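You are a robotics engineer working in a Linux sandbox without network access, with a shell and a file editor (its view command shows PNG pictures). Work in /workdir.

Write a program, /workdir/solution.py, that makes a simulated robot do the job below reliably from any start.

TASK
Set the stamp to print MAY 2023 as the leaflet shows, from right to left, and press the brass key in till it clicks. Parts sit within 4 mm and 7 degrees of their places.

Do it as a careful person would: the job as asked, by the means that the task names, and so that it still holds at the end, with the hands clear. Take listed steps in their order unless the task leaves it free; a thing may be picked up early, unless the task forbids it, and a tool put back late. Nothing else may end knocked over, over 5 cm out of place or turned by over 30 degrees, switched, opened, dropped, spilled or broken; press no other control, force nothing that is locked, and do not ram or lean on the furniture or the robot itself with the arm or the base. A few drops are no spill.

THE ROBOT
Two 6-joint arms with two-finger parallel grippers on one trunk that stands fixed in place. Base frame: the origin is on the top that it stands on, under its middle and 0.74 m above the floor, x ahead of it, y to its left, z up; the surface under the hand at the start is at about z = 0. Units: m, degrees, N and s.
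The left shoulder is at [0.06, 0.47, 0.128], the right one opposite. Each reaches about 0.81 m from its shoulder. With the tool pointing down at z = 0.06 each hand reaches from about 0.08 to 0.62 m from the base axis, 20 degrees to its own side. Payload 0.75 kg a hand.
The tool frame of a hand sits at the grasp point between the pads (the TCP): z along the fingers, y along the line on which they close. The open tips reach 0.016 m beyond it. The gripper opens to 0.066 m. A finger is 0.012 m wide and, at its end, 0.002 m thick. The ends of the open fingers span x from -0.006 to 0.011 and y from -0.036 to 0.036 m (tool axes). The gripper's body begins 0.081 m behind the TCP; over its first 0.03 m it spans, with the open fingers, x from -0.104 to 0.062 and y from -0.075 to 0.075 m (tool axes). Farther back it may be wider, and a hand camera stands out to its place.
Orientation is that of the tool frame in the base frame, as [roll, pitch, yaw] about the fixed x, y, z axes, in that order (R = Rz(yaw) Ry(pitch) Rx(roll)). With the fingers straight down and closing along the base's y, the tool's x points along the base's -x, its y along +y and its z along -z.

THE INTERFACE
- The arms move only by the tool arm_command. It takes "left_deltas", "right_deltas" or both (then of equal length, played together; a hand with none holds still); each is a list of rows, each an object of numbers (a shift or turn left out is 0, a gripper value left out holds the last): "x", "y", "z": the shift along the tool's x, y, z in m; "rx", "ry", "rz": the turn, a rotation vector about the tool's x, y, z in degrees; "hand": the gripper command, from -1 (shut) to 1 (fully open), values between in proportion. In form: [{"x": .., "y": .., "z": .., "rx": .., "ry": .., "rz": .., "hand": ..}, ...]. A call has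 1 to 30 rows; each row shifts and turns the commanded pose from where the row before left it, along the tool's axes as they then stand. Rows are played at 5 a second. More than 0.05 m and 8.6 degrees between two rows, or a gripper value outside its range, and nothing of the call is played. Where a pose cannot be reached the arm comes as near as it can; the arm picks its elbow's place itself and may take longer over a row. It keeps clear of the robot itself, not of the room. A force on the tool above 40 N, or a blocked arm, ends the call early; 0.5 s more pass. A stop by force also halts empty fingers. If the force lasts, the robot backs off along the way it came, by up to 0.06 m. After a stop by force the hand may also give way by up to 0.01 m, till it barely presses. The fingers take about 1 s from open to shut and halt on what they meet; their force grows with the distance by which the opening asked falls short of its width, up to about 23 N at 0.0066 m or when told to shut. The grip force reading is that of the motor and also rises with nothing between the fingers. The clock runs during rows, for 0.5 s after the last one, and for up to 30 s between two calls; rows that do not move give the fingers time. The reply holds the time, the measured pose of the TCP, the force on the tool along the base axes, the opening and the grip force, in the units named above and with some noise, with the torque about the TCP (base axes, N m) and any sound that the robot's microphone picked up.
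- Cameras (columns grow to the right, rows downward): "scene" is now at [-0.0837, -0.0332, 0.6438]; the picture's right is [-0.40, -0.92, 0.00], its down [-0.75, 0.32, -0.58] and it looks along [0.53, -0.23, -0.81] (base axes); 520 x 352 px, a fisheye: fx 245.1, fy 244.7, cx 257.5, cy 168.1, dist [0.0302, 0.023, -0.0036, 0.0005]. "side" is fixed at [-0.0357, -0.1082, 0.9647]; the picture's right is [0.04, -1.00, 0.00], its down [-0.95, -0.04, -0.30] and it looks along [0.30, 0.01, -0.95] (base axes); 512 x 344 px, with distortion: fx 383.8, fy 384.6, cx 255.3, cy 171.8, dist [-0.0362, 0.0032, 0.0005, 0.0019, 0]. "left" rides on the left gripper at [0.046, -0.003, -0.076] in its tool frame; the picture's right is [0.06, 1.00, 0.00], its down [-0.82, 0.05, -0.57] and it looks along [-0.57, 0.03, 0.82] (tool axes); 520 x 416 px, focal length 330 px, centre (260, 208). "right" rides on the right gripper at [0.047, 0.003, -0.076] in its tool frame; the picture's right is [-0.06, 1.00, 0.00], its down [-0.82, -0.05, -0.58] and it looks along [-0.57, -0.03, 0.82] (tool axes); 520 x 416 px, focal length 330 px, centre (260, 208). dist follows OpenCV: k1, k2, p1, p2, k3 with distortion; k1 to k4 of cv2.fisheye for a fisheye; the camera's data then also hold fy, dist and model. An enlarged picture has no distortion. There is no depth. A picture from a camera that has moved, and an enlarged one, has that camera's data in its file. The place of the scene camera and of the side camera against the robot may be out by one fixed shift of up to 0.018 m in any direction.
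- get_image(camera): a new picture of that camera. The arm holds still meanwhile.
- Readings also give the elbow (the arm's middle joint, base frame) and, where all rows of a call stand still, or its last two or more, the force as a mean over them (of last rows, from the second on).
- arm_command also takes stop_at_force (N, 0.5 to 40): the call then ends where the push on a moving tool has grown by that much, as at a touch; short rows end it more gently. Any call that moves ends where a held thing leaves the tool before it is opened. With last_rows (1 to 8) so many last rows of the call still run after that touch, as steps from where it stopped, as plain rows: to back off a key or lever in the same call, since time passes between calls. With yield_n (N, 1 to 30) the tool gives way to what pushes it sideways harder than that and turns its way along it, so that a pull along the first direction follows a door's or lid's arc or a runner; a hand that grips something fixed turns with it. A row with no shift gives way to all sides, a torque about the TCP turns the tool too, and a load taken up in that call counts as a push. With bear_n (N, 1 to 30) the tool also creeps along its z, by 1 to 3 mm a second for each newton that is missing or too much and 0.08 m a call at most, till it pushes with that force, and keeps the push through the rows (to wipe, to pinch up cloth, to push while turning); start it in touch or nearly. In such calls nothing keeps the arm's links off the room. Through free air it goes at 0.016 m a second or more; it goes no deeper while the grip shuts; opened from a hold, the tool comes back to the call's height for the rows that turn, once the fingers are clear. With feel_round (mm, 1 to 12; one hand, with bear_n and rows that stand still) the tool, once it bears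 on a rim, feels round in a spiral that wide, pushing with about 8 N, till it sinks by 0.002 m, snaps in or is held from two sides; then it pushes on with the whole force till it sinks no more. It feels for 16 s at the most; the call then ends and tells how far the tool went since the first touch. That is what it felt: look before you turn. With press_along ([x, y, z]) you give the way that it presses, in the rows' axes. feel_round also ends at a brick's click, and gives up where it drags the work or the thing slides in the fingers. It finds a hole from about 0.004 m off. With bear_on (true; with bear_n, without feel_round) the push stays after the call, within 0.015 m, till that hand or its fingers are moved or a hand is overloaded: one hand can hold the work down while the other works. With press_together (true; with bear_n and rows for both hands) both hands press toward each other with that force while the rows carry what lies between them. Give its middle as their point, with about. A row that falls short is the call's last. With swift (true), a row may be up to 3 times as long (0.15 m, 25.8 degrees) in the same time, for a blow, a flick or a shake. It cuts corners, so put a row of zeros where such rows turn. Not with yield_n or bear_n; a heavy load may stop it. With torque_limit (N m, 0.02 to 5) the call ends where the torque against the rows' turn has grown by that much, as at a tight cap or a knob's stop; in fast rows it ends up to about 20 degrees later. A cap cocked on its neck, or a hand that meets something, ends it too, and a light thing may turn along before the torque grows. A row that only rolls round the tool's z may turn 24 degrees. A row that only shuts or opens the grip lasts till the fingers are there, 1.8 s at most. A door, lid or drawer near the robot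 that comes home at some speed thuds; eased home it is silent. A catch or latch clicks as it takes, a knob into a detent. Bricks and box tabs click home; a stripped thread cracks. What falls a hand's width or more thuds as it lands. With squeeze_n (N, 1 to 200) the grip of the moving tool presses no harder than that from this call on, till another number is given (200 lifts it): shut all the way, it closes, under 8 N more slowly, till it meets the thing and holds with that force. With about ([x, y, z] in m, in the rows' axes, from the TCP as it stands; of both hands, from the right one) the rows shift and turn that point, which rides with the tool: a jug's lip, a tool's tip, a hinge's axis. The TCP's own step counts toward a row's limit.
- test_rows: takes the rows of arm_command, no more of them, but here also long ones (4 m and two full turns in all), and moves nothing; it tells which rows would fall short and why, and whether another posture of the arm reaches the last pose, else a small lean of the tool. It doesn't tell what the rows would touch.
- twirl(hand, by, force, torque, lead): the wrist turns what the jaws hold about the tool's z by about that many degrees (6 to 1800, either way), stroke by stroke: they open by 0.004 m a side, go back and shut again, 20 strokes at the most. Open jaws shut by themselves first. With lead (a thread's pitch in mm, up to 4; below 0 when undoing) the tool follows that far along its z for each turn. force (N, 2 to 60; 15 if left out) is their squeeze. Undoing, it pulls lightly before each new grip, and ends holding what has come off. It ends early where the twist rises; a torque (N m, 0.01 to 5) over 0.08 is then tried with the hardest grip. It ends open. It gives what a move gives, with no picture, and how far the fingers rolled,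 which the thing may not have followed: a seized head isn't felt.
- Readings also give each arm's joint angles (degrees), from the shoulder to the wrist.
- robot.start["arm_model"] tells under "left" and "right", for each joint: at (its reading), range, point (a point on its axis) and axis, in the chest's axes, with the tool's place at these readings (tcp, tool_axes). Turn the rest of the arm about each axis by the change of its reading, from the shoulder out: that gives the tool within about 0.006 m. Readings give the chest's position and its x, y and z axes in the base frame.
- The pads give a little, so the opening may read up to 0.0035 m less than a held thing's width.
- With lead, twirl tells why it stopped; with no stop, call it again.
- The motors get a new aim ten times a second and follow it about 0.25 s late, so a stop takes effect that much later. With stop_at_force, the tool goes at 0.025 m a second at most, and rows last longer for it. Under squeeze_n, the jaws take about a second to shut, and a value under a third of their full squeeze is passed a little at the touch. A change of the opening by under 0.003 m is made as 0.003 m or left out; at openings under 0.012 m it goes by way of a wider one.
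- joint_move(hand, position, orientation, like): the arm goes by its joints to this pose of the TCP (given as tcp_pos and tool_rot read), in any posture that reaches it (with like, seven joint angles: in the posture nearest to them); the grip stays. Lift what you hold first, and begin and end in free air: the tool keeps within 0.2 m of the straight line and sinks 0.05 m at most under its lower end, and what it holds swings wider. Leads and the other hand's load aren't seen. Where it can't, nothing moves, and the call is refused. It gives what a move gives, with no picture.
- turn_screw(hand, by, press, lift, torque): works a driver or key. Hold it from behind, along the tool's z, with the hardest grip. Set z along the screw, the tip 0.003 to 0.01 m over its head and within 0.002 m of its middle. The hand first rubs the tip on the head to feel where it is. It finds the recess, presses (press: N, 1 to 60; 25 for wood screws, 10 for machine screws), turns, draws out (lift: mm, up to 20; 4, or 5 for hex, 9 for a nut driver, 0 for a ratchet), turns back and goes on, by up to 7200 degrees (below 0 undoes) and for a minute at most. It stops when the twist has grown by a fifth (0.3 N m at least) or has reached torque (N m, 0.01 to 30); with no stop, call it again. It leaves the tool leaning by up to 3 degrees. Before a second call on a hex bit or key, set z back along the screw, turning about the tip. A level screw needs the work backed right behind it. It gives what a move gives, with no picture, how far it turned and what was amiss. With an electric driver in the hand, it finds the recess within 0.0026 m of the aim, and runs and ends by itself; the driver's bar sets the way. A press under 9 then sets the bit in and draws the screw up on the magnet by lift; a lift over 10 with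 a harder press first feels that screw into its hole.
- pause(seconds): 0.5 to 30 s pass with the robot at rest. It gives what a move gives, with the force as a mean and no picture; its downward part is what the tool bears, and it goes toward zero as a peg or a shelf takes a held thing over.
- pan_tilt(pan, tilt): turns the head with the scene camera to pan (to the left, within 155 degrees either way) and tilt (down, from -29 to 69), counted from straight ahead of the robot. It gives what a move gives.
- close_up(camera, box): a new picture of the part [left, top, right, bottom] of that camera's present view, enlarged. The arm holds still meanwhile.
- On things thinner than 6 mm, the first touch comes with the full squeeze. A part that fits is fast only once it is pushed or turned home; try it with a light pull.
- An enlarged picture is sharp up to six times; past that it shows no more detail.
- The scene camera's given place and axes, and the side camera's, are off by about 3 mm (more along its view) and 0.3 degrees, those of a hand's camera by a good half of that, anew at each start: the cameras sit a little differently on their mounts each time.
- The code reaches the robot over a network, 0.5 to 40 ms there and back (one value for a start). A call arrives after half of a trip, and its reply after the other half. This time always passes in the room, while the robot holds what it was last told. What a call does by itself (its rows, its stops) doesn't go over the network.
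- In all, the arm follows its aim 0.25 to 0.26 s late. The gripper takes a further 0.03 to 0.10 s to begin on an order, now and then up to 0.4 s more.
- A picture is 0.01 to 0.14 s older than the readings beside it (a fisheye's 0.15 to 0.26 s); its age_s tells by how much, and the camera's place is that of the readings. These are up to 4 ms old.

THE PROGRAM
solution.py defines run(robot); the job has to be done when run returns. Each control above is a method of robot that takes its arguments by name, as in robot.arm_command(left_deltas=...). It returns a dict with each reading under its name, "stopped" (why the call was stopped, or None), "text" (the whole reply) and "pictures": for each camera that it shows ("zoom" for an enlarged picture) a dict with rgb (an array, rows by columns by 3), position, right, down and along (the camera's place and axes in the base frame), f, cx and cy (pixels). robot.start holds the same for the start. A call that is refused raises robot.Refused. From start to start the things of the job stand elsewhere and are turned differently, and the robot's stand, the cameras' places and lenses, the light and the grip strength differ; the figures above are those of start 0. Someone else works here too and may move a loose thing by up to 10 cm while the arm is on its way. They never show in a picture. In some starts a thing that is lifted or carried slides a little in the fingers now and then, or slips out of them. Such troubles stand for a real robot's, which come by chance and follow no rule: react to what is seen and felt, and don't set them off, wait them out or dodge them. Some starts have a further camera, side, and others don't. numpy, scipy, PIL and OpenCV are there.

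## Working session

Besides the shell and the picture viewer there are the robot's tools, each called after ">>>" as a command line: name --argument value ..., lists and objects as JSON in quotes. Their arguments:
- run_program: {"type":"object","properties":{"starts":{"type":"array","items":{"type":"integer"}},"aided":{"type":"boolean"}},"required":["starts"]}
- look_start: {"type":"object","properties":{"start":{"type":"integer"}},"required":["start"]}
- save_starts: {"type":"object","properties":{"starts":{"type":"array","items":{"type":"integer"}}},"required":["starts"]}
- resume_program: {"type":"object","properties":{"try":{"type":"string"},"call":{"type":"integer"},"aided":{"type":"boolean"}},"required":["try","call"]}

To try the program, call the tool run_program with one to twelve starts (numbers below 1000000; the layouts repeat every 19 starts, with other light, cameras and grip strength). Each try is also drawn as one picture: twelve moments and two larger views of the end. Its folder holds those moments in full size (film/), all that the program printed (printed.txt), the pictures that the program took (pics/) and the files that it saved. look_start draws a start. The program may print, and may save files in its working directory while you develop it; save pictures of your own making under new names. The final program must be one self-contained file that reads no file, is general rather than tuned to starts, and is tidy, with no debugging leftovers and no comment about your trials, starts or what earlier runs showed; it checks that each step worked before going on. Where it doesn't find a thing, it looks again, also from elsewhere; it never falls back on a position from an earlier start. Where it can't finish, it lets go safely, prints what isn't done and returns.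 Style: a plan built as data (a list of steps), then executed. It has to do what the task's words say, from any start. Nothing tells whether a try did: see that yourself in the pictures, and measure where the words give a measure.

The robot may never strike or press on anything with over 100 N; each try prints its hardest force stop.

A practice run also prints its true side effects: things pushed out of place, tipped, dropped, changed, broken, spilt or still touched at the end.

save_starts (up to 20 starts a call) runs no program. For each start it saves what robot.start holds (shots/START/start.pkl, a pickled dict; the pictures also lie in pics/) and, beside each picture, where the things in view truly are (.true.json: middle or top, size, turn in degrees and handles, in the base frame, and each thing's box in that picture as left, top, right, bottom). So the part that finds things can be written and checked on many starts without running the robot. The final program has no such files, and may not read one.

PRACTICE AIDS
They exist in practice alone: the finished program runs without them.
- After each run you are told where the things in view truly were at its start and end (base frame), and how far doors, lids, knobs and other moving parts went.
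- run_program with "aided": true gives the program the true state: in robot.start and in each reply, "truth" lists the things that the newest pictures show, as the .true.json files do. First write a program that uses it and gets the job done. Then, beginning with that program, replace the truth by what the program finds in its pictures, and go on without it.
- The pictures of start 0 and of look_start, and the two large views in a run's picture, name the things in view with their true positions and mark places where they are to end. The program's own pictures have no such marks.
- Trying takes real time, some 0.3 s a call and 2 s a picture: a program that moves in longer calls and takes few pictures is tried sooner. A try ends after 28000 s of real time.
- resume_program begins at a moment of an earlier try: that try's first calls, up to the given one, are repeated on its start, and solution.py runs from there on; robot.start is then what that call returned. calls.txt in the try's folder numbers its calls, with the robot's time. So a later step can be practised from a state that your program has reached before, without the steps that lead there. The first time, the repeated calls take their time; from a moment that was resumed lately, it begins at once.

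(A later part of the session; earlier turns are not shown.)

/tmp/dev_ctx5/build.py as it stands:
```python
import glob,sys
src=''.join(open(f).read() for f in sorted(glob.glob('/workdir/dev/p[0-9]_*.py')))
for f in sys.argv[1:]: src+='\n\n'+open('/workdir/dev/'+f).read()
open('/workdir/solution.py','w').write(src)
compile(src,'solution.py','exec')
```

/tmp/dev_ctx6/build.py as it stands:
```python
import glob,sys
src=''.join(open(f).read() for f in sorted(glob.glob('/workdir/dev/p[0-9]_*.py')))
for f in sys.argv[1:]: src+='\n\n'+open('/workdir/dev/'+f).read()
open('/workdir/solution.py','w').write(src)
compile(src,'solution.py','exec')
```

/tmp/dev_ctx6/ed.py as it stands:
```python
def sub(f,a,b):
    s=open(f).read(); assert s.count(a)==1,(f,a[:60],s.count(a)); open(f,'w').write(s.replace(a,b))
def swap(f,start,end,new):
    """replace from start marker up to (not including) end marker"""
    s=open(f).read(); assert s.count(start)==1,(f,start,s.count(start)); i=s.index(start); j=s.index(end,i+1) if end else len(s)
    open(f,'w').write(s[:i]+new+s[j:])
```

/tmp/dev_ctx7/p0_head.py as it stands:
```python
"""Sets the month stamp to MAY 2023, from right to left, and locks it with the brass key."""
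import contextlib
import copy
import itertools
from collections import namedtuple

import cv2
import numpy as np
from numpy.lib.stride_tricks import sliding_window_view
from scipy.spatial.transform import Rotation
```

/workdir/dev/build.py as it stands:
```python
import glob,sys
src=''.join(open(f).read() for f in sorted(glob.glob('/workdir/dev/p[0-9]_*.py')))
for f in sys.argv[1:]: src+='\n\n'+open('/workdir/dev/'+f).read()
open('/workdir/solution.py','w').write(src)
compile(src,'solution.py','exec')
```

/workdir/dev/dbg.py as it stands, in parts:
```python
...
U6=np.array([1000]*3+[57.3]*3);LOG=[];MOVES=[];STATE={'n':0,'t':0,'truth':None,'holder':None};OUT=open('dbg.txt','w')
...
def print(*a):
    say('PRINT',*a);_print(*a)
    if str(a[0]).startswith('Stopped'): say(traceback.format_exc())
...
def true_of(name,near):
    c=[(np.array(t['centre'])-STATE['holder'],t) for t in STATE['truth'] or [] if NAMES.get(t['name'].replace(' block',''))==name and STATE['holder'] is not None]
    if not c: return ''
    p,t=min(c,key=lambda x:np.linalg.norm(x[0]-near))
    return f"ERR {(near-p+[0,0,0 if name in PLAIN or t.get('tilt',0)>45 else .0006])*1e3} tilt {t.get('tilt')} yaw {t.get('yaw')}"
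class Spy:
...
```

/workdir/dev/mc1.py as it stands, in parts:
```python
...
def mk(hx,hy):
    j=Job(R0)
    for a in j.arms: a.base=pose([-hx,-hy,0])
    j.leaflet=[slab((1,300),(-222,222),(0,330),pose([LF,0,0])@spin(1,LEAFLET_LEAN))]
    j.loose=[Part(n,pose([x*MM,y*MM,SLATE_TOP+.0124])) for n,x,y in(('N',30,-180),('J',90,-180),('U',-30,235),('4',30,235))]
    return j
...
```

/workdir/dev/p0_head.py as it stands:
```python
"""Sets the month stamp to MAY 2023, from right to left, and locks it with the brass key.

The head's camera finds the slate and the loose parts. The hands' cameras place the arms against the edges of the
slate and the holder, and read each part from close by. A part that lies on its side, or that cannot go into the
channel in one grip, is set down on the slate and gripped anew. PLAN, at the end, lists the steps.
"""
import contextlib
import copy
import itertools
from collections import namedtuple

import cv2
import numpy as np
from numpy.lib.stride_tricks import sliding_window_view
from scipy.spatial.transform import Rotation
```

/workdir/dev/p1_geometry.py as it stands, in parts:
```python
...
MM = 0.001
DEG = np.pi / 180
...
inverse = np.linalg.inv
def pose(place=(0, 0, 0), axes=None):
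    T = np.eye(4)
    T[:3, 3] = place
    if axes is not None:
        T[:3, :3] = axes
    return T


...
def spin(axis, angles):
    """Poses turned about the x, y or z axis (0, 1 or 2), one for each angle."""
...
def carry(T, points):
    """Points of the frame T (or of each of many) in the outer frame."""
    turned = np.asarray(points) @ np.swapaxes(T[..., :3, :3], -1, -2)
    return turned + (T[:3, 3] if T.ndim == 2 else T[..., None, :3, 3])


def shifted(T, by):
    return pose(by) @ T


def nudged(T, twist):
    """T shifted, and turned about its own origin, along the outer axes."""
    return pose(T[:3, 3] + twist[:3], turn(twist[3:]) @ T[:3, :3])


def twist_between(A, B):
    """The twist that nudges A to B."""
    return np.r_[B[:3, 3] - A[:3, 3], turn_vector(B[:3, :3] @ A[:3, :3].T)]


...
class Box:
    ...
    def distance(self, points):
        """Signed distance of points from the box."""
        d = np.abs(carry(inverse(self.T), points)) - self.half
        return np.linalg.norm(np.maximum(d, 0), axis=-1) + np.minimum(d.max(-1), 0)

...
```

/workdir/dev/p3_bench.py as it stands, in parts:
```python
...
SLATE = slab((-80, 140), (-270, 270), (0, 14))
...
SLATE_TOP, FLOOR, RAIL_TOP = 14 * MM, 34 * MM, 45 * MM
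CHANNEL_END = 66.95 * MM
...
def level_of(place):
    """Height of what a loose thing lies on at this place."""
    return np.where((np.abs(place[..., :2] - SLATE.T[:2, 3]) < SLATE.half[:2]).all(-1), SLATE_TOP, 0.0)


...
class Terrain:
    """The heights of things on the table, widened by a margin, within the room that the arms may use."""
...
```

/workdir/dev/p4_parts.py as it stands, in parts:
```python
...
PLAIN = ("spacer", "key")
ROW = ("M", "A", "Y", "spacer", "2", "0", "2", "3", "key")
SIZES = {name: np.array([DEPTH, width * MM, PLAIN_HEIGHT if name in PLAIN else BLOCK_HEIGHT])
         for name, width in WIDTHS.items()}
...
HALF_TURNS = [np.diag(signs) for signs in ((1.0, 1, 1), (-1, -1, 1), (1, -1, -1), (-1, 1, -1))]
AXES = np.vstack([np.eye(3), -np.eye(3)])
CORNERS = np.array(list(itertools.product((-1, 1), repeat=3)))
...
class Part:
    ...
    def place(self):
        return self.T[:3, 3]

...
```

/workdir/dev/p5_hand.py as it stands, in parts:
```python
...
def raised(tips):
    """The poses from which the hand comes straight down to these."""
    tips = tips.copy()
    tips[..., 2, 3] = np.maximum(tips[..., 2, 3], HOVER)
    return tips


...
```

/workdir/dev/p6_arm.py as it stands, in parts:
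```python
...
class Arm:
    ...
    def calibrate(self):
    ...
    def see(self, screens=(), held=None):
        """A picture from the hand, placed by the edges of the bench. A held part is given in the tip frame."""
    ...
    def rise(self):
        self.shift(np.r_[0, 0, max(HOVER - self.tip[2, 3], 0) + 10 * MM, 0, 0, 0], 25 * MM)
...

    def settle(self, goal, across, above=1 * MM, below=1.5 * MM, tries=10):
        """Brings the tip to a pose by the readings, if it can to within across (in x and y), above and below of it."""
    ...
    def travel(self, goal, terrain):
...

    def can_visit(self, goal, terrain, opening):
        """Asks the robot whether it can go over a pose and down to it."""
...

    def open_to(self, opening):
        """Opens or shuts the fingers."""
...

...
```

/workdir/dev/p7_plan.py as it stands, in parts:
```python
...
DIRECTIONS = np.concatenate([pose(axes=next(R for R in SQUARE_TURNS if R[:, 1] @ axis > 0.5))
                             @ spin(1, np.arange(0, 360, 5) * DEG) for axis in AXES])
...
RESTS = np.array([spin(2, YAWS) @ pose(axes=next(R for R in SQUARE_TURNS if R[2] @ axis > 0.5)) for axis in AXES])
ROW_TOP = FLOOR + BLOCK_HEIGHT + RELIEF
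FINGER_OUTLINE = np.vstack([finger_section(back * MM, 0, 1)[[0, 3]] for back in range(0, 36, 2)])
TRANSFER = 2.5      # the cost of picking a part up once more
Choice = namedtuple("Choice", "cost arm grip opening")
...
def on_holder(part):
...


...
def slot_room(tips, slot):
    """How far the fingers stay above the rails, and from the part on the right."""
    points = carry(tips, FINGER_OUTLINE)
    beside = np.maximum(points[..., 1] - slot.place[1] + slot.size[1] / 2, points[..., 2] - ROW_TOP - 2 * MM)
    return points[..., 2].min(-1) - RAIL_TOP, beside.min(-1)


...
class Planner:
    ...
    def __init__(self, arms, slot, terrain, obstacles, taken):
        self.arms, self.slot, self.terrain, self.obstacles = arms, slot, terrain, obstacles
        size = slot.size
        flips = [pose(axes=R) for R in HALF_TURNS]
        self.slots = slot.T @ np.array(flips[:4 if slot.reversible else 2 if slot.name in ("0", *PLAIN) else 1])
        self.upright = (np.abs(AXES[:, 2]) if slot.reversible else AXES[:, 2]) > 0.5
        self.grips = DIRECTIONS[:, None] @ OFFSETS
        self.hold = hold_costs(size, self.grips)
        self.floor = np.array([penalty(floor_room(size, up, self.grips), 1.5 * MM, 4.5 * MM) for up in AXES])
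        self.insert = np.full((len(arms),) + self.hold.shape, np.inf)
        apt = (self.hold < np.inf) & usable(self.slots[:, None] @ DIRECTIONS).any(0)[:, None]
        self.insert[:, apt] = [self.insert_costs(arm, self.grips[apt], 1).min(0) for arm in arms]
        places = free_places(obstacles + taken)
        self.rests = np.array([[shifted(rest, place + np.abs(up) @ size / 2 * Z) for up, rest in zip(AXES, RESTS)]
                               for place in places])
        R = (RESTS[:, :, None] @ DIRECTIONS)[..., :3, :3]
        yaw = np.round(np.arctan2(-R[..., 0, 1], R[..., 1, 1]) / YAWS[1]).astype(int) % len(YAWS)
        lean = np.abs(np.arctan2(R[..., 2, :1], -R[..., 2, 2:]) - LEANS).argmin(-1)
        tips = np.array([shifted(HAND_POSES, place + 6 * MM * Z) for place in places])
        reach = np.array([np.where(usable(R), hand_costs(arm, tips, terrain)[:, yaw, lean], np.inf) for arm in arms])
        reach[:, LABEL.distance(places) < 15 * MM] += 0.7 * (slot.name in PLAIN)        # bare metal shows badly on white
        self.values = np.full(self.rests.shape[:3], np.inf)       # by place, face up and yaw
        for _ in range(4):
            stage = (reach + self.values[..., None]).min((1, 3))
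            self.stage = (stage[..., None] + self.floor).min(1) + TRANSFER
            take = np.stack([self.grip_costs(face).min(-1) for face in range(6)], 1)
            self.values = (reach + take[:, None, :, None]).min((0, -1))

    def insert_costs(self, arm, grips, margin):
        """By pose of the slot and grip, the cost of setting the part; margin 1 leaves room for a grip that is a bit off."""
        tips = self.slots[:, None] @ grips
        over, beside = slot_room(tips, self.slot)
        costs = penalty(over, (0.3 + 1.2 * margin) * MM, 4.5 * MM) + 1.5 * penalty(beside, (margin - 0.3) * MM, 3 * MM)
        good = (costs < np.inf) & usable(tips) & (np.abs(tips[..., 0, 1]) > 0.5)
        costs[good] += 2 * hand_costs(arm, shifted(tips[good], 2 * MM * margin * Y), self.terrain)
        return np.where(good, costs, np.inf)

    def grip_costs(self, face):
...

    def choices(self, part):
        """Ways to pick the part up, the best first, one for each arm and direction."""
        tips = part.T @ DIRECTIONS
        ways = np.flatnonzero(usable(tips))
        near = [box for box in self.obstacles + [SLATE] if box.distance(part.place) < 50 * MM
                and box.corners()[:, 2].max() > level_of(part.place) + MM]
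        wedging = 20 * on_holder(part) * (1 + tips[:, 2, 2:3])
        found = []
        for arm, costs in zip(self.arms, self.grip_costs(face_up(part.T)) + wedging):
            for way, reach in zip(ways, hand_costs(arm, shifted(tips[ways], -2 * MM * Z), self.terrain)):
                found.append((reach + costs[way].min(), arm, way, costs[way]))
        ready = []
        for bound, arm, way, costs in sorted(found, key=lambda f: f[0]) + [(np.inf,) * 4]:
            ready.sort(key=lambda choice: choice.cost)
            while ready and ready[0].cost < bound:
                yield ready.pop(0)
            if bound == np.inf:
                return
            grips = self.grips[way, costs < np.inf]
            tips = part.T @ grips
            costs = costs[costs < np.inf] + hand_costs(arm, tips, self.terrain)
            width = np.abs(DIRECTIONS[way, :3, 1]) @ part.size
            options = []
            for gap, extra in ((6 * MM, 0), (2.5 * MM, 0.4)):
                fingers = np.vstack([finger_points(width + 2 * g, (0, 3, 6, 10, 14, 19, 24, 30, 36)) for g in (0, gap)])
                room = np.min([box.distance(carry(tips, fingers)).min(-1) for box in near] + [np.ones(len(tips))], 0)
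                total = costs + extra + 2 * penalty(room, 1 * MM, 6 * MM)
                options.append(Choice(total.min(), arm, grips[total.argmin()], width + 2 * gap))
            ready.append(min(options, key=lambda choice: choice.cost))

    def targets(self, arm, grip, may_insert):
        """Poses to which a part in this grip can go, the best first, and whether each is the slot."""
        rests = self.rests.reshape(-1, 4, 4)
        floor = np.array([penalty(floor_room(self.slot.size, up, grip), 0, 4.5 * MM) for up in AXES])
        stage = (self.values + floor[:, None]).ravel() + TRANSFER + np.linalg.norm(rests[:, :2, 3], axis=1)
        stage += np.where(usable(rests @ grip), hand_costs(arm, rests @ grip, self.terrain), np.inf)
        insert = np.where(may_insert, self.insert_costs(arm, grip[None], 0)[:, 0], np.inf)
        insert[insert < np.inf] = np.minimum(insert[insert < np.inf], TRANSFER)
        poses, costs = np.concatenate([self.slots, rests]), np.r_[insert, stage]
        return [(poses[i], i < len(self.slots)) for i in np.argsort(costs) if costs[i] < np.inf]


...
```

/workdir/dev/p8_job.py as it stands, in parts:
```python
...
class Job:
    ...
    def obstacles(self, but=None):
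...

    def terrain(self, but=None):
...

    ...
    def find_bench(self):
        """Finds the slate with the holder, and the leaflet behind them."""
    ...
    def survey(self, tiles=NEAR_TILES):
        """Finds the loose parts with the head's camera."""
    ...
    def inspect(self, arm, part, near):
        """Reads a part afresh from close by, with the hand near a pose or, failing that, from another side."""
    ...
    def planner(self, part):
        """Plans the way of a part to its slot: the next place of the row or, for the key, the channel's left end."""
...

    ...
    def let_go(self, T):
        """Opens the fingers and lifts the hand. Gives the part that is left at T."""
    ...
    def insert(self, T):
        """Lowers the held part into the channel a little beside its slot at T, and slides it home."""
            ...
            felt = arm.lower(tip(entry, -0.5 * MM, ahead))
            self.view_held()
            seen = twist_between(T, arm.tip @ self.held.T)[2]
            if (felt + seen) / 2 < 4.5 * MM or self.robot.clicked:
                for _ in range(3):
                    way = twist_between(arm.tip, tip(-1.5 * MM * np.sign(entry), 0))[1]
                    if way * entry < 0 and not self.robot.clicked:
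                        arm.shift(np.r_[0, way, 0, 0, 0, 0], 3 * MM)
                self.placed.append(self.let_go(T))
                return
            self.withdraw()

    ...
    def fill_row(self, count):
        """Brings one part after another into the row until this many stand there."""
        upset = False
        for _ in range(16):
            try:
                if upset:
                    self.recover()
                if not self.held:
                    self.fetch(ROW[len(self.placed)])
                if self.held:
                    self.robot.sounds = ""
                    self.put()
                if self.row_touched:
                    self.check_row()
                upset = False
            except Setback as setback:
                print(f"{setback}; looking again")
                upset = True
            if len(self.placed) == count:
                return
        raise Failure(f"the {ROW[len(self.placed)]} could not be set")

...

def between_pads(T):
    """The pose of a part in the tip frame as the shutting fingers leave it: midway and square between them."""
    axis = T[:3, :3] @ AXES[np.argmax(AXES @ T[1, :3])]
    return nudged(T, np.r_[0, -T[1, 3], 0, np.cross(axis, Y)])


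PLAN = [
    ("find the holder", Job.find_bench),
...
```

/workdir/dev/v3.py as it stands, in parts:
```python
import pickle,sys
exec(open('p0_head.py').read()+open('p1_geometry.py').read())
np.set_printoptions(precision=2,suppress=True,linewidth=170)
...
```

>>> run_program --starts '[4]' --aided true

```text
start 4: the program ran to its end; ended at 7 s after 205 calls; force stops 0; side effects: none; picture: runs/036_start4/film.png
truly, at the start (base frame, m): letter m block middle [0.096, -0.048, 0.027], turned 137.0 degrees; letter a block middle [0.282, -0.141, 0.027], turned 53.0 degrees; letter y block middle [0.225, -0.264, 0.027], turned -57.0 degrees; blank spacer middle [0.083, -0.095, 0.025], turned -136.0 degrees; figure two block middle [0.254, -0.09, 0.027], turned -176.0 degrees; figure zero block middle [0.251, -0.016, 0.027], turned 24.0 degrees; figure two block middle [0.274, 0.029, 0.027], turned 8.0 degrees; figure three block middle [0.215, 0.016, 0.027], turned -46.0 degrees; locking key middle [0.308, -0.191, 0.011], turned -10.0 degrees; letter j block middle [0.24, -0.205, 0.027], turned -89.0 degrees; letter n block middle [0.18, -0.205, 0.027], turned -91.0 degrees; cloth middle [0.286, 0.725, 0.019], its own corners [[0.366, 0.715, 0.001], [0.322, 0.634, 0.003], [0.178, 0.659, 0.022], [0.311, 0.782, 0.003]], 23% lying open; stamp leaflet middle [0.452, -0.059, 0.133], turned -93.0 degrees; figure four block middle [0.18, 0.21, 0.027], turned -92.0 degrees; letter u block middle [0.12, 0.21, 0.027], turned -88.0 degrees; type holder middle [0.15, -0.025, 0.03], turned -90.0 degrees
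truly, at the end (base frame, m): letter m block middle [0.096, -0.048, 0.027], turned 137.0 degrees; letter a block middle [0.282, -0.141, 0.027], turned 53.0 degrees; letter y block middle [0.225, -0.264, 0.027], turned -57.0 degrees; blank spacer middle [0.083, -0.095, 0.025], turned -136.0 degrees; figure two block middle [0.254, -0.09, 0.027], turned -176.0 degrees; figure zero block middle [0.251, -0.016, 0.027], turned 24.0 degrees; figure two block middle [0.274, 0.029, 0.027], turned 8.0 degrees; figure three block middle [0.215, 0.016, 0.027], turned -46.0 degrees; locking key middle [0.308, -0.191, 0.011], turned -10.0 degrees; letter j block middle [0.24, -0.205, 0.027], turned -89.0 degrees; figure four block middle [0.18, 0.21, 0.027], turned -92.0 degrees; letter n block middle [0.18, -0.205, 0.027], turned -91.0 degrees; letter u block middle [0.12, 0.21, 0.027], turned -88.0 degrees; cloth middle [0.286, 0.725, 0.019], its own corners [[0.366, 0.715, 0.001], [0.322, 0.634, 0.003], [0.178, 0.659, 0.022], [0.311, 0.782, 0.003]], 23% lying open; red ink pad lid middle [0.025, 0.647, 0.008], turned -73.0 degrees; ink pad block middle [0.11, 0.722, 0.013], turned -90.0 degrees
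[32. 56.  0. 92. 90.] 77.03 right hand would fall short: row 9 (row 9: the arm would meet the robot's body; short by 0.004 m and 1.0 degrees; no clear posture reaches the last pose from here; it does with the tool turned by [3.0, 15.0, 0.0] degrees about the
right 0.46 0.2 30 0 [12. 88.  0. 50. 90.] 77.03 right hand would fall short: row 9 (row 9: the arm would meet the robot's body; short by 0.004 m and 1.0 degrees; no clear posture reaches the last pose from here; it does with the tool turned by [-8.0, 11.0, 5.0] degrees about th
right 0.46 0.2 -30 0 [ 66.   0.   0. 144.  90.] 70 right hand would fall short: row 4, 5, 6, 7, 8, 9 (row 4: joint 5 at its end (1 is at the shoulder); short by 0.059 m and 6.0 degrees; no clear posture reaches the last pose from here; it does with the tool turned by [26.0, 10.0, 
right 0.46 0.2 0 180 [32. 56.  0. 92.  0.] 77.03 right hand would fall short: row 9 (row 9: the arm would meet the robot's body; short by 0.004 m and 1.0 degrees; no clear posture reaches the last pose from here; it does with the tool turned by [3.0, 15.0, 0.0] degrees about the
left 0.3 0.06 0 0 [ 10. 115.   0.  56.  90.] 77.03 left hand would fall short: row 9 (row 9: the arm would meet the robot's body; short by 0.004 m and 1.0 degrees; no clear posture reaches the last pose from here; it does with the tool turned by [-13.0, 8.0, 0.0] degrees about the
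left 0.3 0.2 30 0 [-18. 117.   0.  51.  90.] 77.03 left hand would fall short: row 9 (row 9: the arm would meet the robot's body; short by 0.005 m and 1.0 degrees; no clear posture reaches the last pose from here; it does with the tool turned by [-12.0, 7.0, -5.0] degrees about th
left 0.38 0.06 -30 0 [42. 72.  0. 96. 90.] 77.03 left hand would fall short: row 9 (row 9: the arm would meet the robot's body; short by 0.005 m and 1.0 degrees; no clear posture reaches the last pose from here; it does with the tool turned by [-12.0, 7.0, 5.0] degrees about the
left 0.38 0.2 0 180 [15. 79.  0. 86.  0.] 77.03 left hand would fall short: row 9 (row 9: the arm would meet the robot's body; short by 0.003 m and 1.0 degrees; no clear posture reaches the last pose from here; it does with the tool turned by [-3.0, 15.0, 0.0] degrees about the
left 0.46 0.2 0 0 [32. 56.  0. 92. 90.] 77.03 left hand would fall short: row 9 (row 9: the arm would meet the robot's body; short by 0.006 m and 1.0 degrees; no clear posture reaches the last pose from here; it does with the tool turned by [-13.0, 8.0, 0.0] degrees about the
```

```bash
cd /workdir/dev; python3 build.py; cut -c1-150 ../runs/036_start4/printed.txt
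```

```text
right 0.3 0.06 0 0 [ 10. 115.   0.  56.  90.] 77.27 right hand would fall short: row 9 (row 9: the arm would meet the robot's body; short by 0.005 m a
right 0.3 0.06 30 0 [ -4. 136.   0.  18.  90.] 77.27 right hand would fall short: row 9 (row 9: the arm would meet the robot's body; short by 0.004 m 
right 0.3 0.06 -30 0 [29. 94.  0. 87. 90.] 77.27 right hand would fall short: row 9 (row 9: the arm would meet the robot's body; short by 0.005 m and 
right 0.3 0.06 0 180 [ 10. 115.   0.  56.   0.] 77.27 right hand would fall short: row 9 (row 9: the arm would meet the robot's body; short by 0.005 m
right 0.3 0.2 0 0 [ 0. 96.  0. 83. 90.] 77.03 right hand would fall short: row 9 (row 9: the arm would meet the robot's body; short by 0.004 m and 1.0
right 0.3 0.2 30 0 [-18. 117.   0.  51.  90.] 77.27 right hand would fall short: row 9 (row 9: the arm would meet the robot's body; short by 0.005 m a
right 0.3 0.2 -30 0 [ 20.  79.   0. 112.  90.] 77.03 right hand would fall short: row 9 (row 9: the arm would meet the robot's body; short by 0.004 m 
right 0.3 0.2 0 180 [ 0. 96.  0. 83.  0.] 77.03 right hand would fall short: row 9 (row 9: the arm would meet the robot's body; short by 0.004 m and 1
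right 0.38 0.06 0 0 [23. 97.  0. 60. 90.] 77.03 right hand would fall short: row 9 (row 9: the arm would meet the robot's body; short by 0.004 m and 1
right 0.38 0.06 30 0 [ 10. 121.   0.  19.  90.] 77.03 right hand would fall short: row 9 (row 9: the arm would meet the robot's body; short by 0.004 m
right 0.38 0.06 -30 0 [42. 72.  0. 96. 90.] 77.03 right hand would fall short: row 9 (row 9: the arm would meet the robot's body; short by 0.004 m and
right 0.38 0.06 0 180 [23. 97.  0. 60.  0.] 77.03 right hand would fall short: row 9 (row 9: the arm would meet the robot's body; short by 0.004 m and
right 0.38 0.2 0 0 [15. 79.  0. 86. 90.] 77.03 right hand would fall short: row 9 (row 9: the arm would meet the robot's body; short by 0.004 m and 1.
right 0.38 0.2 30 0 [ -3. 104.   0.  48.  90.] 77.03 right hand would fall short: row 9 (row 9: the arm would meet the robot's body; short by 0.004 m 
right 0.38 0.2 -30 0 [ 36.  54.   0. 120.  90.] 77.03 right hand would fall short: row 9 (row 9: the arm would meet the robot's body; short by 0.004 m
right 0.38 0.2 0 180 [15. 79.  0. 86.  0.] 77.03 right hand would fall short: row 9 (row 9: the arm would meet the robot's body; short by 0.004 m and 
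right 0.46 0.06 0 0 [37. 76.  0. 68. 90.] 77.03 right hand would fall short: row 9 (row 9: the arm would meet the robot's body; short by 0.004 m and 1
right 0.46 0.06 30 0 [ 23. 104.   0.  24.  90.] 77.03 right hand would fall short: row 9 (row 9: the arm would meet the robot's body; short by 0.004 m
right 0.46 0.06 -30 0 [ 60.  40.   0. 111.  90.] 77.03 right hand would fall short: row 9 (row 9: the arm would meet the robot's body; short by 0.004 
right 0.46 0.06 0 180 [37. 76.  0. 68.  0.] 77.03 right hand would fall short: row 9 (row 9: the arm would meet the robot's body; short by 0.004 m and
right 0.46 0.2 0 0 [32. 56.  0. 92. 90.] 77.03 right hand would fall short: row 9 (row 9: the arm would meet the robot's body; short by 0.004 m and 1.
right 0.46 0.2 30 0 [12. 88.  0. 50. 90.] 77.03 right hand would fall short: row 9 (row 9: the arm would meet the robot's body; short by 0.004 m and 1
right 0.46 0.2 -30 0 [ 66.   0.   0. 144.  90.] 70 right hand would fall short: row 4, 5, 6, 7, 8, 9 (row 4: joint 5 at its end (1 is at the shoulder)
right 0.46 0.2 0 180 [32. 56.  0. 92.  0.] 77.03 right hand would fall short: row 9 (row 9: the arm would meet the robot's body; short by 0.004 m and 
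left 0.3 0.06 0 0 [ 10. 115.   0.  56.  90.] 77.03 left hand would fall short: row 9 (row 9: the arm would meet the robot's body; short by 0.004 m and
left 0.3 0.2 30 0 [-18. 117.   0.  51.  90.] 77.03 left hand would fall short: row 9 (row 9: the arm would meet the robot's body; short by 0.005 m and
left 0.38 0.06 -30 0 [42. 72.  0. 96. 90.] 77.03 left hand would fall short: row 9 (row 9: the arm would meet the robot's body; short by 0.005 m and 1
left 0.38 0.2 0 180 [15. 79.  0. 86.  0.] 77.03 left hand would fall short: row 9 (row 9: the arm would meet the robot's body; short by 0.003 m and 1.
left 0.46 0.2 0 0 [32. 56.  0. 92. 90.] 77.03 left hand would fall short: row 9 (row 9: the arm would meet the robot's body; short by 0.006 m and 1.0 
```

```bash
cd /workdir/dev; cat > y5.py <<'EOF'
import lib
from mc1 import *
import sys
def case(seed):
    rng=np.random.default_rng(seed)
    hx=rng.choice([.15,.2,.2]);hy=rng.choice([-.025,-.025,-.075]);k=rng.integers(9)
    j=mk(hx,hy);name=ROW[k];y=-CHANNEL_END
    for a in j.arms: a.errors[:6]=rng.normal(0,1,6)*np.array([1.1,.3,.3,2.3,1.3,2.2])*DEG; a.fingers=a.fingers@pose([0,0,.002])
    for n in ROW[:k]:
        j.placed.append(Part(n,pose([0,y+SIZES[n][1]/2,FLOOR+SIZES[n][2]/2])));y+=SIZES[n][1]+.1*MM
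    obst=j.obstacles();parts=[]
    while len(parts)<25:
        p=np.r_[rng.uniform(.08,.105)-hx,(rng.uniform(-.12,.08) if rng.random()<.8 else rng.uniform(-.34,-.29))-hy,0]
        size=SIZES[name]
        face=rng.choice([2,1,4,0,3,1,4]) if level_of(p)==0 else rng.choice([2,2,2,2,1,4,0])
        T=spin(2,rng.uniform(0,6.3))@RESTS[face,0]
        T[:3,3]=p+(level_of(p)+np.abs(AXES[face])@size/2)*Z
        part=Part(name,T);pts=carry(T,np.vstack([CORNERS,AXES])*size/2)
        if min(b.distance(pts).min() for b in obst)<10*MM or level_of(p)==0 and SLATE.distance(pts).min()<6*MM: continue
        if level_of(p)>0 and not (level_of(pts)>0).all(): continue
        parts.append(part)
    return hx,hy,j,name,parts
def feas(P,part,turns=(0,)):
    for t in turns:
        q=Part(part.name,nudged(part.T,np.r_[0,0,0,0,0,t*DEG]))
        if next(P.choices(q),None): return True
    return False
def one(seed):
    hx,hy,j,name,parts=case(seed);out=[]
    def mkP():
        P=j.planner(Part(name,pose([0,0,.5])));ins=(P.insert+P.hold+P.floor[2]).min()<np.inf
        P.stage=np.minimum(P.stage,50);return P,ins
    lib.Terrain.MARGIN=3;P,ins=mkP()
    r=[[feas(P,p) for p in parts],[feas(P,p,(0,10,-10)) for p in parts],[feas(P,p,(0,10,-10,20,-20)) for p in parts]]
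    lib.Terrain.MARGIN=1;P,ins1=mkP()
    r+=[[feas(P,p) for p in parts],[feas(P,p,(0,10,-10)) for p in parts]]
    return [(hx,hy,p.place[0]+hx,p.place[1]+hy,ins,ins1,*x) for p,x in zip(parts,zip(*r))]
if __name__=='__main__':
    with Pool(2) as P: out=np.array(sum(P.map(one,range(int(sys.argv[1]))),[]))
    for hx in(.15,.2):
        for sel in (out[:,3]>-.2,out[:,3]<-.2):
            o=out[(out[:,0]==hx)&sel];print(hx,len(o),np.round(100-100*o[:,4:].mean(0),1))
    np.save('/tmp/y5.npy',out)
EOF
time timeout 570 python3 y5.py 100
```

```text
0.15 516 [15.9 15.9 16.9  8.9  3.9  4.1  1. ]
0.15 109 [16.5 16.5  7.3  3.7  0.   7.3  3.7]
0.2 1458 [0.  0.  2.3 0.6 0.2 0.4 0. ]
0.2 417 [0.  0.  4.8 1.4 0.2 4.1 1.4]
real	4m28.354s
user	8m11.371s
sys	0m27.649s
```

```bash
cd /workdir/dev; cat > x6.py <<'EOF'
def run(robot):
    job=Job(Spy(robot))
    job.find_bench();job.calibrate('right');job.survey()
    arm=job.arms[0];k=0
    for part in [p for p in job.loose if p.name in ROW and p.place[1]<.06][:4]:
        try:
            for d in ((10,20),(-20,28),(15,-25),(-10,20))[k]:
                P=job.planner(part)
                ch=next(c for c in P.choices(part) if c.arm is arm)
                part=job.inspect(arm,part,part.T@ch.grip)
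                P=job.planner(part)
                for ch in P.choices(part):
                    tip=spin(2,d*DEG)@shifted(part.T@ch.grip,-part.place);tip=shifted(tip,part.place)
                    if ch.arm is arm and arm.can_visit(tip,P.terrain,ch.opening): break
                arm.travel(raised(tip),job.terrain());arm.open_to(ch.opening+6*MM)
                arm.settle(shifted(tip,30*MM*Z),2*MM,6*MM,6*MM);job.see(arm)
                arm.settle(tip,.8*MM);t0=true_of(part.name,part.place);a0=arm.tip
                arm.open_to(0);o=arm.opening;v=job.see(arm);t1=true_of(part.name,part.place);a1=arm.tip
                arm.open_to(ch.opening+6*MM);arm.rise();job.see(arm)
                print(part.name,'skew',d,'lean',round(np.arccos(-tip[2,2])/DEG),'width',np.abs(ch.grip[:3,1])@part.size,'opening',o,'|',t0,'|',t1,'|',true_of(part.name,part.place),'hand',twist_between(a0,a1)*U6)
        except Setback as e: print(e)
        k+=1
EOF
python3 build.py dbg.py x6.py
```

```text
(no output)
```

>>> run_program --starts '[14,4]' --aided true

```text
start 14: the program ran to its end; ended at 235 s after 189 calls; force stops 0; side effects: none; picture: runs/037_start14/film.png
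truly, at the start (base frame, m): letter m block middle [0.301, -0.086, 0.027], turned 62.0 degrees; letter a block middle [0.375, -0.2, 0.01], turned 113.0 degrees; letter y block middle [0.088, -0.039, 0.008], turned 119.0 degrees; blank spacer middle [0.272, 0.027, 0.025], turned 97.0 degrees; figure two block middle [0.278, -0.362, 0.007], turned 110.0 degrees; figure zero block middle [0.361, -0.153, 0.007], turned 146.0 degrees; figure two block middle [0.104, 0.107, 0.007], turned -84.0 degrees; figure three block middle [0.378, 0.082, 0.01], turned 96.0 degrees; locking key middle [0.193, -0.387, 0.007], turned -17.0 degrees; cloth middle [0.336, 0.675, 0.019], its own corners [[0.415, 0.665, 0.001], [0.371, 0.584, 0.003], [0.228, 0.609, 0.022], [0.36, 0.732, 0.003]], 23% lying open; letter j block middle [0.29, -0.255, 0.027], turned -89.0 degrees; letter n block middle [0.23, -0.255, 0.027], turned -91.0 degrees; ink pad block middle [0.16, 0.672, 0.013], turned -90.0 degrees; figure four block middle [0.23, 0.16, 0.027], turned -92.0 degrees; red ink pad lid middle [0.075, 0.597, 0.008], turned -73.0 degrees; letter u block middle [0.17, 0.16, 0.027], turned -87.0 degrees
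truly, at the end (base frame, m): letter m block middle [0.274, -0.144, 0.027], turned 60.0 degrees; letter a block middle [0.378, -0.199, 0.01], turned 123.0 degrees; letter y block middle [0.087, -0.034, 0.008], turned -144.0 degrees; blank spacer middle [0.272, 0.027, 0.025], turned 97.0 degrees; figure two block middle [0.278, -0.362, 0.007], turned 110.0 degrees; figure zero block middle [0.361, -0.153, 0.007], turned 146.0 degrees; figure two block middle [0.104, 0.107, 0.007], turned -84.0 degrees; figure three block middle [0.378, 0.082, 0.01], turned 96.0 degrees; locking key middle [0.187, -0.384, 0.007], turned -10.0 degrees; letter j block middle [0.29, -0.255, 0.027], turned -89.0 degrees; stamp leaflet middle [0.498, -0.089, 0.133], turned -87.0 degrees; letter n block middle [0.23, -0.255, 0.027], turned -91.0 degrees; typesetting slate middle [0.23, -0.075, 0.011], turned -90.0 degrees; type holder middle [0.2, -0.075, 0.03], turned -90.0 degrees; cloth middle [0.336, 0.675, 0.019], its own corners [[0.415, 0.665, 0.001], [0.371, 0.584, 0.003], [0.228, 0.609, 0.022], [0.36, 0.732, 0.003]], 23% lying open; red ink pad lid middle [0.075, 0.597, 0.008], turned -73.0 degrees
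M skew 10 lean 0 width 0.02 opening 0.0 | ERR [27.  57.7 -0. ] tilt 0 yaw 60.0 | ERR [27.  57.7 -0. ] tilt 0 yaw 60.0 | ERR [27.  57.7 -0. ] tilt 0 yaw 60.0 hand [ 0.4 -0.1  0.  -0.1  0.  -0. ]
the M is not where it was
key skew -20 lean 45 width 0.02 opening 0.0189 | ERR [ 0.3 -0.7 -0. ] tilt 90 yaw -17.0 | ERR [ 2.3 -2.7 -0. ] tilt 90 yaw -76.0 | ERR [ 2.3 -2.7 -0. ] tilt 90 yaw -37.0 hand [-0.9  0.6  0.   0.   0.1 -0. ]
key skew 28 lean 50 width 0.02 opening 0.0189 | ERR [ 0.1 -1.1 -0. ] tilt 90 yaw -37.0 | ERR [ 4.1 -2.1 -0. ] tilt 90 yaw -133.0 | ERR [ 4.1 -2.1 -0. ] tilt 90 yaw -10.0 hand [ 1.2  0.7 -0.8  0.1 -0.3 -0.1]
Y skew 15 lean 45 width 0.024800000000000003 opening 0.0248 | ERR [-0.1  0.6  0.2] tilt 90 yaw 119.0 | ERR [ 0.9 -4.4 -0.8] tilt 90 yaw 153.0 | ERR [ 0.9 -4.4  0.2] tilt 90 yaw -144.0 hand [ 0.1  1.1  0.8  0.2 -0.  -0. ]
the right hand does not get to its place
A skew -10 lean 0 width 0.0176 opening 0.0164 | ERR [ 0.1 -1.2 -0. ] tilt 90 yaw 113.0 | ERR [ 0.1 -1.2 -0. ] tilt 90 yaw 104.0 | ERR [ 0.1 -0.2 -0. ] tilt 90 yaw 104.0 hand [-0.3 -0.3 -0.9 -0.2  0.2  0. ]
A skew 20 lean 0 width 0.0176 opening 0.0163 | ERR [-0.8 -1.2 -0.1] tilt 90 yaw 104.0 | ERR [-3.8 -3.2 -0.1] tilt 90 yaw 123.0 | ERR [-3.8 -3.2 -0.1] tilt 90 yaw 123.0 hand [ 0.1 -0.6 -1.4 -0.1  0.2 -0.1]

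start 4: the program ran to its end; ended at 213 s after 179 calls; force stops 0; side effects: none; picture: runs/037_start4/film.png
truly, at the start (base frame, m): letter m block middle [0.096, -0.048, 0.027], turned 137.0 degrees; letter a block middle [0.282, -0.141, 0.027], turned 53.0 degrees; letter y block middle [0.225, -0.264, 0.027], turned -57.0 degrees; blank spacer middle [0.083, -0.095, 0.025], turned -136.0 degrees; figure two block middle [0.254, -0.09, 0.027], turned -176.0 degrees; figure zero block middle [0.251, -0.016, 0.027], turned 24.0 degrees; figure two block middle [0.274, 0.029, 0.027], turned 8.0 degrees; figure three block middle [0.215, 0.016, 0.027], turned -46.0 degrees; locking key middle [0.308, -0.191, 0.011], turned -10.0 degrees; letter j block middle [0.24, -0.205, 0.027], turned -89.0 degrees; letter n block middle [0.18, -0.205, 0.027], turned -91.0 degrees; cloth middle [0.286, 0.725, 0.019], its own corners [[0.366, 0.715, 0.001], [0.322, 0.634, 0.003], [0.178, 0.659, 0.022], [0.311, 0.782, 0.003]], 23% lying open; stamp leaflet middle [0.452, -0.059, 0.133], turned -93.0 degrees; figure four block middle [0.18, 0.21, 0.027], turned -92.0 degrees; letter u block middle [0.12, 0.21, 0.027], turned -88.0 degrees; type holder middle [0.15, -0.025, 0.03], turned -90.0 degrees
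truly, at the end (base frame, m): letter m block middle [0.095, -0.048, 0.027], turned 147.0 degrees; letter a block middle [0.282, -0.141, 0.027], turned 53.0 degrees; letter y block middle [0.225, -0.264, 0.027], turned -57.0 degrees; blank spacer middle [0.083, -0.095, 0.025], turned -136.0 degrees; figure two block middle [0.2, -0.167, 0.027], turned -176.0 degrees; figure zero block middle [0.251, -0.015, 0.027], turned 56.0 degrees; figure two block middle [0.274, 0.029, 0.027], turned 8.0 degrees; figure three block middle [0.221, 0.01, 0.027], turned -54.0 degrees; locking key middle [0.308, -0.191, 0.011], turned -10.0 degrees; type holder middle [0.15, -0.025, 0.03], turned -90.0 degrees; typesetting slate middle [0.18, -0.025, 0.011], turned -90.0 degrees; letter n block middle [0.18, -0.205, 0.027], turned -91.0 degrees; letter j block middle [0.24, -0.205, 0.027], turned -89.0 degrees; letter u block middle [0.12, 0.21, 0.027], turned -88.0 degrees; figure four block middle [0.18, 0.21, 0.027], turned -92.0 degrees; stamp leaflet middle [0.452, -0.059, 0.133], turned -93.0 degrees
0 skew 10 lean 10 width 0.02 opening 0.019 | ERR [ 0.6 -0.6  0. ] tilt 0 yaw 24.0 | ERR [1.6 2.4 0. ] tilt 1 yaw 37.0 | ERR [1.6 1.4 0. ] tilt 0 yaw 37.0 hand [-0.2 -0.6 -1.1  0.   0.   0. ]
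0 skew 20 lean 10 width 0.02 opening 0.019 | ERR [-0.2 -0.4  0. ] tilt 0 yaw 37.0 | ERR [-1.2 -3.4  0. ] tilt 1 yaw 56.0 | ERR [-1.2 -3.4  0. ] tilt 0 yaw 56.0 hand [-0.8 -0.5 -3.   0.1  0.2  0.2]
2 skew -20 lean 10 width 0.02 opening 0.0 | ERR [54.1 77.  -0. ] tilt 0 yaw -176.0 | ERR [54.1 77.  -0. ] tilt 0 yaw -176.0 | ERR [54.1 77.  -0. ] tilt 0 yaw -176.0 hand [-0.2 -0.4 -0.4  0.  -0.   0. ]
the 2 is not where it was
3 skew 15 lean 5 width 0.02 opening 0.0187 | ERR [ 0.2  0.1 -0. ] tilt 0 yaw -46.0 | ERR [-1.8  3.1 -0. ] tilt 3 yaw -29.0 | ERR [-2.8  3.1 -0. ] tilt 0 yaw -29.0 hand [-0.8 -1.3 -2.9  0.1  0.2 -0.2]
3 skew -25 lean 5 width 0.02 opening 0.019 | ERR [ 0.3  0.6 -0. ] tilt 0 yaw -29.0 | ERR [-2.7  3.6 -0. ] tilt 1 yaw -54.0 | ERR [-2.7  3.6 -0. ] tilt 0 yaw -54.0 hand [ 0.7 -0.3 -0.4  0.  -0.2  0.1]
M skew -10 lean 20 width 0.02 opening 0.0187 | ERR [-0.1 -0.   0. ] tilt 0 yaw 137.0 | ERR [-0.1  1.   0. ] tilt 0 yaw 127.0 | ERR [-0.1  1.   0. ] tilt 0 yaw 127.0 hand [-0.  -0.4 -0.2  0.1  0.1  0.1]
M skew 20 lean 25 width 0.02 opening 0.0187 | ERR [ 0.1 -0.2  0. ] tilt 0 yaw 127.0 | ERR [ 1.1 -1.2  0. ] tilt 0 yaw 147.0 | ERR [ 1.1 -1.2  0. ] tilt 0 yaw 147.0 hand [-0.   0.1  0.5 -0.1  0.1  0.2]
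```

```bash
cd /workdir/dev; rm -rf /tmp/dev_ctx9; cp -r /workdir/dev /tmp/dev_ctx9; cat > /tmp/e1.py <<'EOF'
from ed import *
f='p7_plan.py'
sub(f,'''ROW_TOP = FLOOR''','''SKEWS = np.array([-25, -17, -9, 9, 17, 25]) * DEG       # turns that shutting fingers can give to a part at rest
TILTS = np.array([0, 2, 4]) * DEG       # how far a part may lean away from the robot in the channel, which adds reach
ROW_TOP = FLOOR''')
sub(f,'''    return points[..., 2].min(-1) - RAIL_TOP, beside.min(-1)''','''    return points[..., 2].min(-1) - 14 * MM * np.abs(tips[..., 2, 1]) - RAIL_TOP, beside.min(-1)''')
sub(f,'''        flips = [pose(axes=R) for R in HALF_TURNS]
        self.slots = slot.T @ np.array(flips[:4 if slot.reversible else 2 if slot.name in ("0", *PLAIN) else 1])
''','''        flips = HALF_TURNS[:4 if slot.reversible else 2 if slot.name in ("0", *PLAIN) else 1]
        foot = pose(slot.place - size / 2 * Z)
        self.slots = np.array([foot @ spin(1, tilt) @ pose(size / 2 * Z, R) for tilt in TILTS for R in flips])
''')
sub(f,'''        return np.where(good, costs, np.inf)
''','''        return np.where(good, costs + 25 * np.abs(self.slots[:, 2, :1]), np.inf)
''')
swap(f,'''    def choices(self, part):''','''        ways = np.flatnonzero''','''    def choices(self, part):
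        """Ways to pick the part up, the best first. After them come skewed grips, which only turn it into reach."""
        yield from self.skewed_choices(part, 0)
        if not on_holder(part):
            yield from heapq.merge(*(self.skewed_choices(part, skew) for skew in SKEWS), key=lambda choice: choice.cost)

    def skewed_choices(self, part, skew):
        """Grips that would suit the part once it is turned by skew, the best first, one for each arm and direction."""
        T = nudged(part.T, np.r_[0, 0, 0, skew * Z])
        tips = T @ DIRECTIONS
''')
sub(f,'''found.append((reach + costs[way].min(), arm, way, costs[way]))''','''found.append((reach + costs[way].min(), arm, way, costs[way]))''')
sub(f,'''        wedging = 20 * on_holder(part) * (1 + tips[:, 2, 2:3])
''','''        wedging = 20 * on_holder(part) * (1 + tips[:, 2, 2:3]) + 2 * abs(skew)
''')
sub(f,'''            grips = self.grips[way, costs < np.inf]
            tips = part.T @ grips
''','''            tips = T @ self.grips[way, costs < np.inf]
''')
sub(f,'''            width = np.abs(DIRECTIONS[way, :3, 1]) @ part.size
''','''            width = (np.abs(DIRECTIONS[way, :3, 1]) @ part.size + 20 * MM * np.sin(abs(skew))) / np.cos(skew)
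''')
sub(f,'''Choice(total.min(), arm, grips[total.argmin()], width + 2 * gap)''','''Choice(total.min(), arm, inverse(part.T) @ tips[total.argmin()], width + 2 * gap)''')
sub(f,'''        insert = np.where(may_insert, self.insert_costs(arm, grip[None], 0)[:, 0], np.inf)
        insert[insert < np.inf] = np.minimum(insert[insert < np.inf], TRANSFER)
''','''        insert = np.where(may_insert, 0.2 * self.insert_costs(arm, grip[None], 0)[:, 0], np.inf)
''')
sub('p0_head.py','import itertools\n','import heapq\nimport itertools\n')
f='p8_job.py'
sub(f,'''        arm.open_to(0)
        width = np.abs(grip[:3, 1]) @ part.size
''','''        arm.open_to(0)
        if np.abs(grip[:3, 1]).max() < np.cos(5 * DEG):     # a skewed grip: the part has turned and is to be read anew
            part.T = squared(part.T, arm.tip[:3, 1] * [1, 1, 0])
            arm.open_to(opening)
            return arm.rise()
        width = np.abs(grip[:3, 1]) @ part.size
''')
sub(f,'''self.placed.append(self.let_go(T))''','''self.placed.append(self.let_go(pose(self.plan.slot.place, np.round(T[:3, :3]))))''')
swap(f,'''def between_pads(T):''','''PLAN = [''','''def squared(T, line):
    """T turned about its origin till its nearest axis points along a line."""
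    axis = T[:3, :3] @ AXES[np.argmax(AXES @ T[:3, :3].T @ line)]
    return nudged(T, np.r_[0, 0, 0, np.cross(axis, line)])


def between_pads(T):
    """The pose of a part in the tip frame as the shutting fingers leave it: midway and square between them."""
    return squared(shifted(T, -T[1, 3] * Y), Y)


''')
sub(f,'for _ in range(16):','for _ in range(24):')
EOF
cat ed.py; PYTHONPATH=. python3 /tmp/e1.py; diff /tmp/dev_ctx9/p7_plan.py p7_plan.py; sed -n '/def choices/,/def targets/p' p7_plan.py
```

```text
def sub(f,a,b):
    s=open(f).read(); assert s.count(a)==1,(f,a[:60],s.count(a)); open(f,'w').write(s.replace(a,b))
def swap(f,start,end,new):
    """replace from start marker up to (not including) end marker"""
    s=open(f).read(); assert s.count(start)==1,(f,start,s.count(start)); i=s.index(start); j=s.index(end,i+1) if end else len(s)
    open(f,'w').write(s[:i]+new+s[j:])
11a12,13
> SKEWS = np.array([-25, -17, -9, 9, 17, 25]) * DEG       # turns that shutting fingers can give to a part at rest
> TILTS = np.array([0, 2, 4]) * DEG       # how far a part may lean away from the robot in the channel, which adds reach
53c55
<     return points[..., 2].min(-1) - RAIL_TOP, beside.min(-1)
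---
>     return points[..., 2].min(-1) - 14 * MM * np.abs(tips[..., 2, 1]) - RAIL_TOP, beside.min(-1)
82,83c84,86
<         flips = [pose(axes=R) for R in HALF_TURNS]
<         self.slots = slot.T @ np.array(flips[:4 if slot.reversible else 2 if slot.name in ("0", *PLAIN) else 1])
---
>         flips = HALF_TURNS[:4 if slot.reversible else 2 if slot.name in ("0", *PLAIN) else 1]
>         foot = pose(slot.place - size / 2 * Z)
>         self.slots = np.array([foot @ spin(1, tilt) @ pose(size / 2 * Z, R) for tilt in TILTS for R in flips])
114c117
<         return np.where(good, costs, np.inf)
---
>         return np.where(good, costs + 25 * np.abs(self.slots[:, 2, :1]), np.inf)
121,122c124,132
<         """Ways to pick the part up, the best first, one for each arm and direction."""
<         tips = part.T @ DIRECTIONS
---
>         """Ways to pick the part up, the best first. After them come skewed grips, which only turn it into reach."""
>         yield from self.skewed_choices(part, 0)
>         if not on_holder(part):
>             yield from heapq.merge(*(self.skewed_choices(part, skew) for skew in SKEWS), key=lambda choice: choice.cost)
> 
>     def skewed_choices(self, part, skew):
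>         """Grips that would suit the part once it is turned by skew, the best first, one for each arm and direction."""
>         T = nudged(part.T, np.r_[0, 0, 0, skew * Z])
>         tips = T @ DIRECTIONS
126c136
<         wedging = 20 * on_holder(part) * (1 + tips[:, 2, 2:3])
---
>         wedging = 20 * on_holder(part) * (1 + tips[:, 2, 2:3]) + 2 * abs(skew)
138,139c148
<             grips = self.grips[way, costs < np.inf]
<             tips = part.T @ grips
---
>             tips = T @ self.grips[way, costs < np.inf]
141c150
<             width = np.abs(DIRECTIONS[way, :3, 1]) @ part.size
---
>             width = (np.abs(DIRECTIONS[way, :3, 1]) @ part.size + 20 * MM * np.sin(abs(skew))) / np.cos(skew)
147c156
<                 options.append(Choice(total.min(), arm, grips[total.argmin()], width + 2 * gap))
---
>                 options.append(Choice(total.min(), arm, inverse(part.T) @ tips[total.argmin()], width + 2 * gap))
156,157c165
<         insert = np.where(may_insert, self.insert_costs(arm, grip[None], 0)[:, 0], np.inf)
<         insert[insert < np.inf] = np.minimum(insert[insert < np.inf], TRANSFER)
---
>         insert = np.where(may_insert, 0.2 * self.insert_costs(arm, grip[None], 0)[:, 0], np.inf)
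    def choices(self, part):
        """Ways to pick the part up, the best first. After them come skewed grips, which only turn it into reach."""
        yield from self.skewed_choices(part, 0)
        if not on_holder(part):
            yield from heapq.merge(*(self.skewed_choices(part, skew) for skew in SKEWS), key=lambda choice: choice.cost)

    def skewed_choices(self, part, skew):
        """Grips that would suit the part once it is turned by skew, the best first, one for each arm and direction."""
        T = nudged(part.T, np.r_[0, 0, 0, skew * Z])
        tips = T @ DIRECTIONS
        ways = np.flatnonzero(usable(tips))
        near = [box for box in self.obstacles + [SLATE] if box.distance(part.place) < 50 * MM
                and box.corners()[:, 2].max() > level_of(part.place) + MM]
        wedging = 20 * on_holder(part) * (1 + tips[:, 2, 2:3]) + 2 * abs(skew)
        found = []
        for arm, costs in zip(self.arms, self.grip_costs(face_up(part.T)) + wedging):
            for way, reach in zip(ways, hand_costs(arm, shifted(tips[ways], -2 * MM * Z), self.terrain)):
                found.append((reach + costs[way].min(), arm, way, costs[way]))
        ready = []
        for bound, arm, way, costs in sorted(found, key=lambda f: f[0]) + [(np.inf,) * 4]:
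            ready.sort(key=lambda choice: choice.cost)
            while ready and ready[0].cost < bound:
                yield ready.pop(0)
            if bound == np.inf:
                return
            tips = T @ self.grips[way, costs < np.inf]
            costs = costs[costs < np.inf] + hand_costs(arm, tips, self.terrain)
            width = (np.abs(DIRECTIONS[way, :3, 1]) @ part.size + 20 * MM * np.sin(abs(skew))) / np.cos(skew)
            options = []
            for gap, extra in ((6 * MM, 0), (2.5 * MM, 0.4)):
                fingers = np.vstack([finger_points(width + 2 * g, (0, 3, 6, 10, 14, 19, 24, 30, 36)) for g in (0, gap)])
                room = np.min([box.distance(carry(tips, fingers)).min(-1) for box in near] + [np.ones(len(tips))], 0)
                total = costs + extra + 2 * penalty(room, 1 * MM, 6 * MM)
                options.append(Choice(total.min(), arm, inverse(part.T) @ tips[total.argmin()], width + 2 * gap))
            ready.append(min(options, key=lambda choice: choice.cost))

    def targets(self, arm, grip, may_insert):
```

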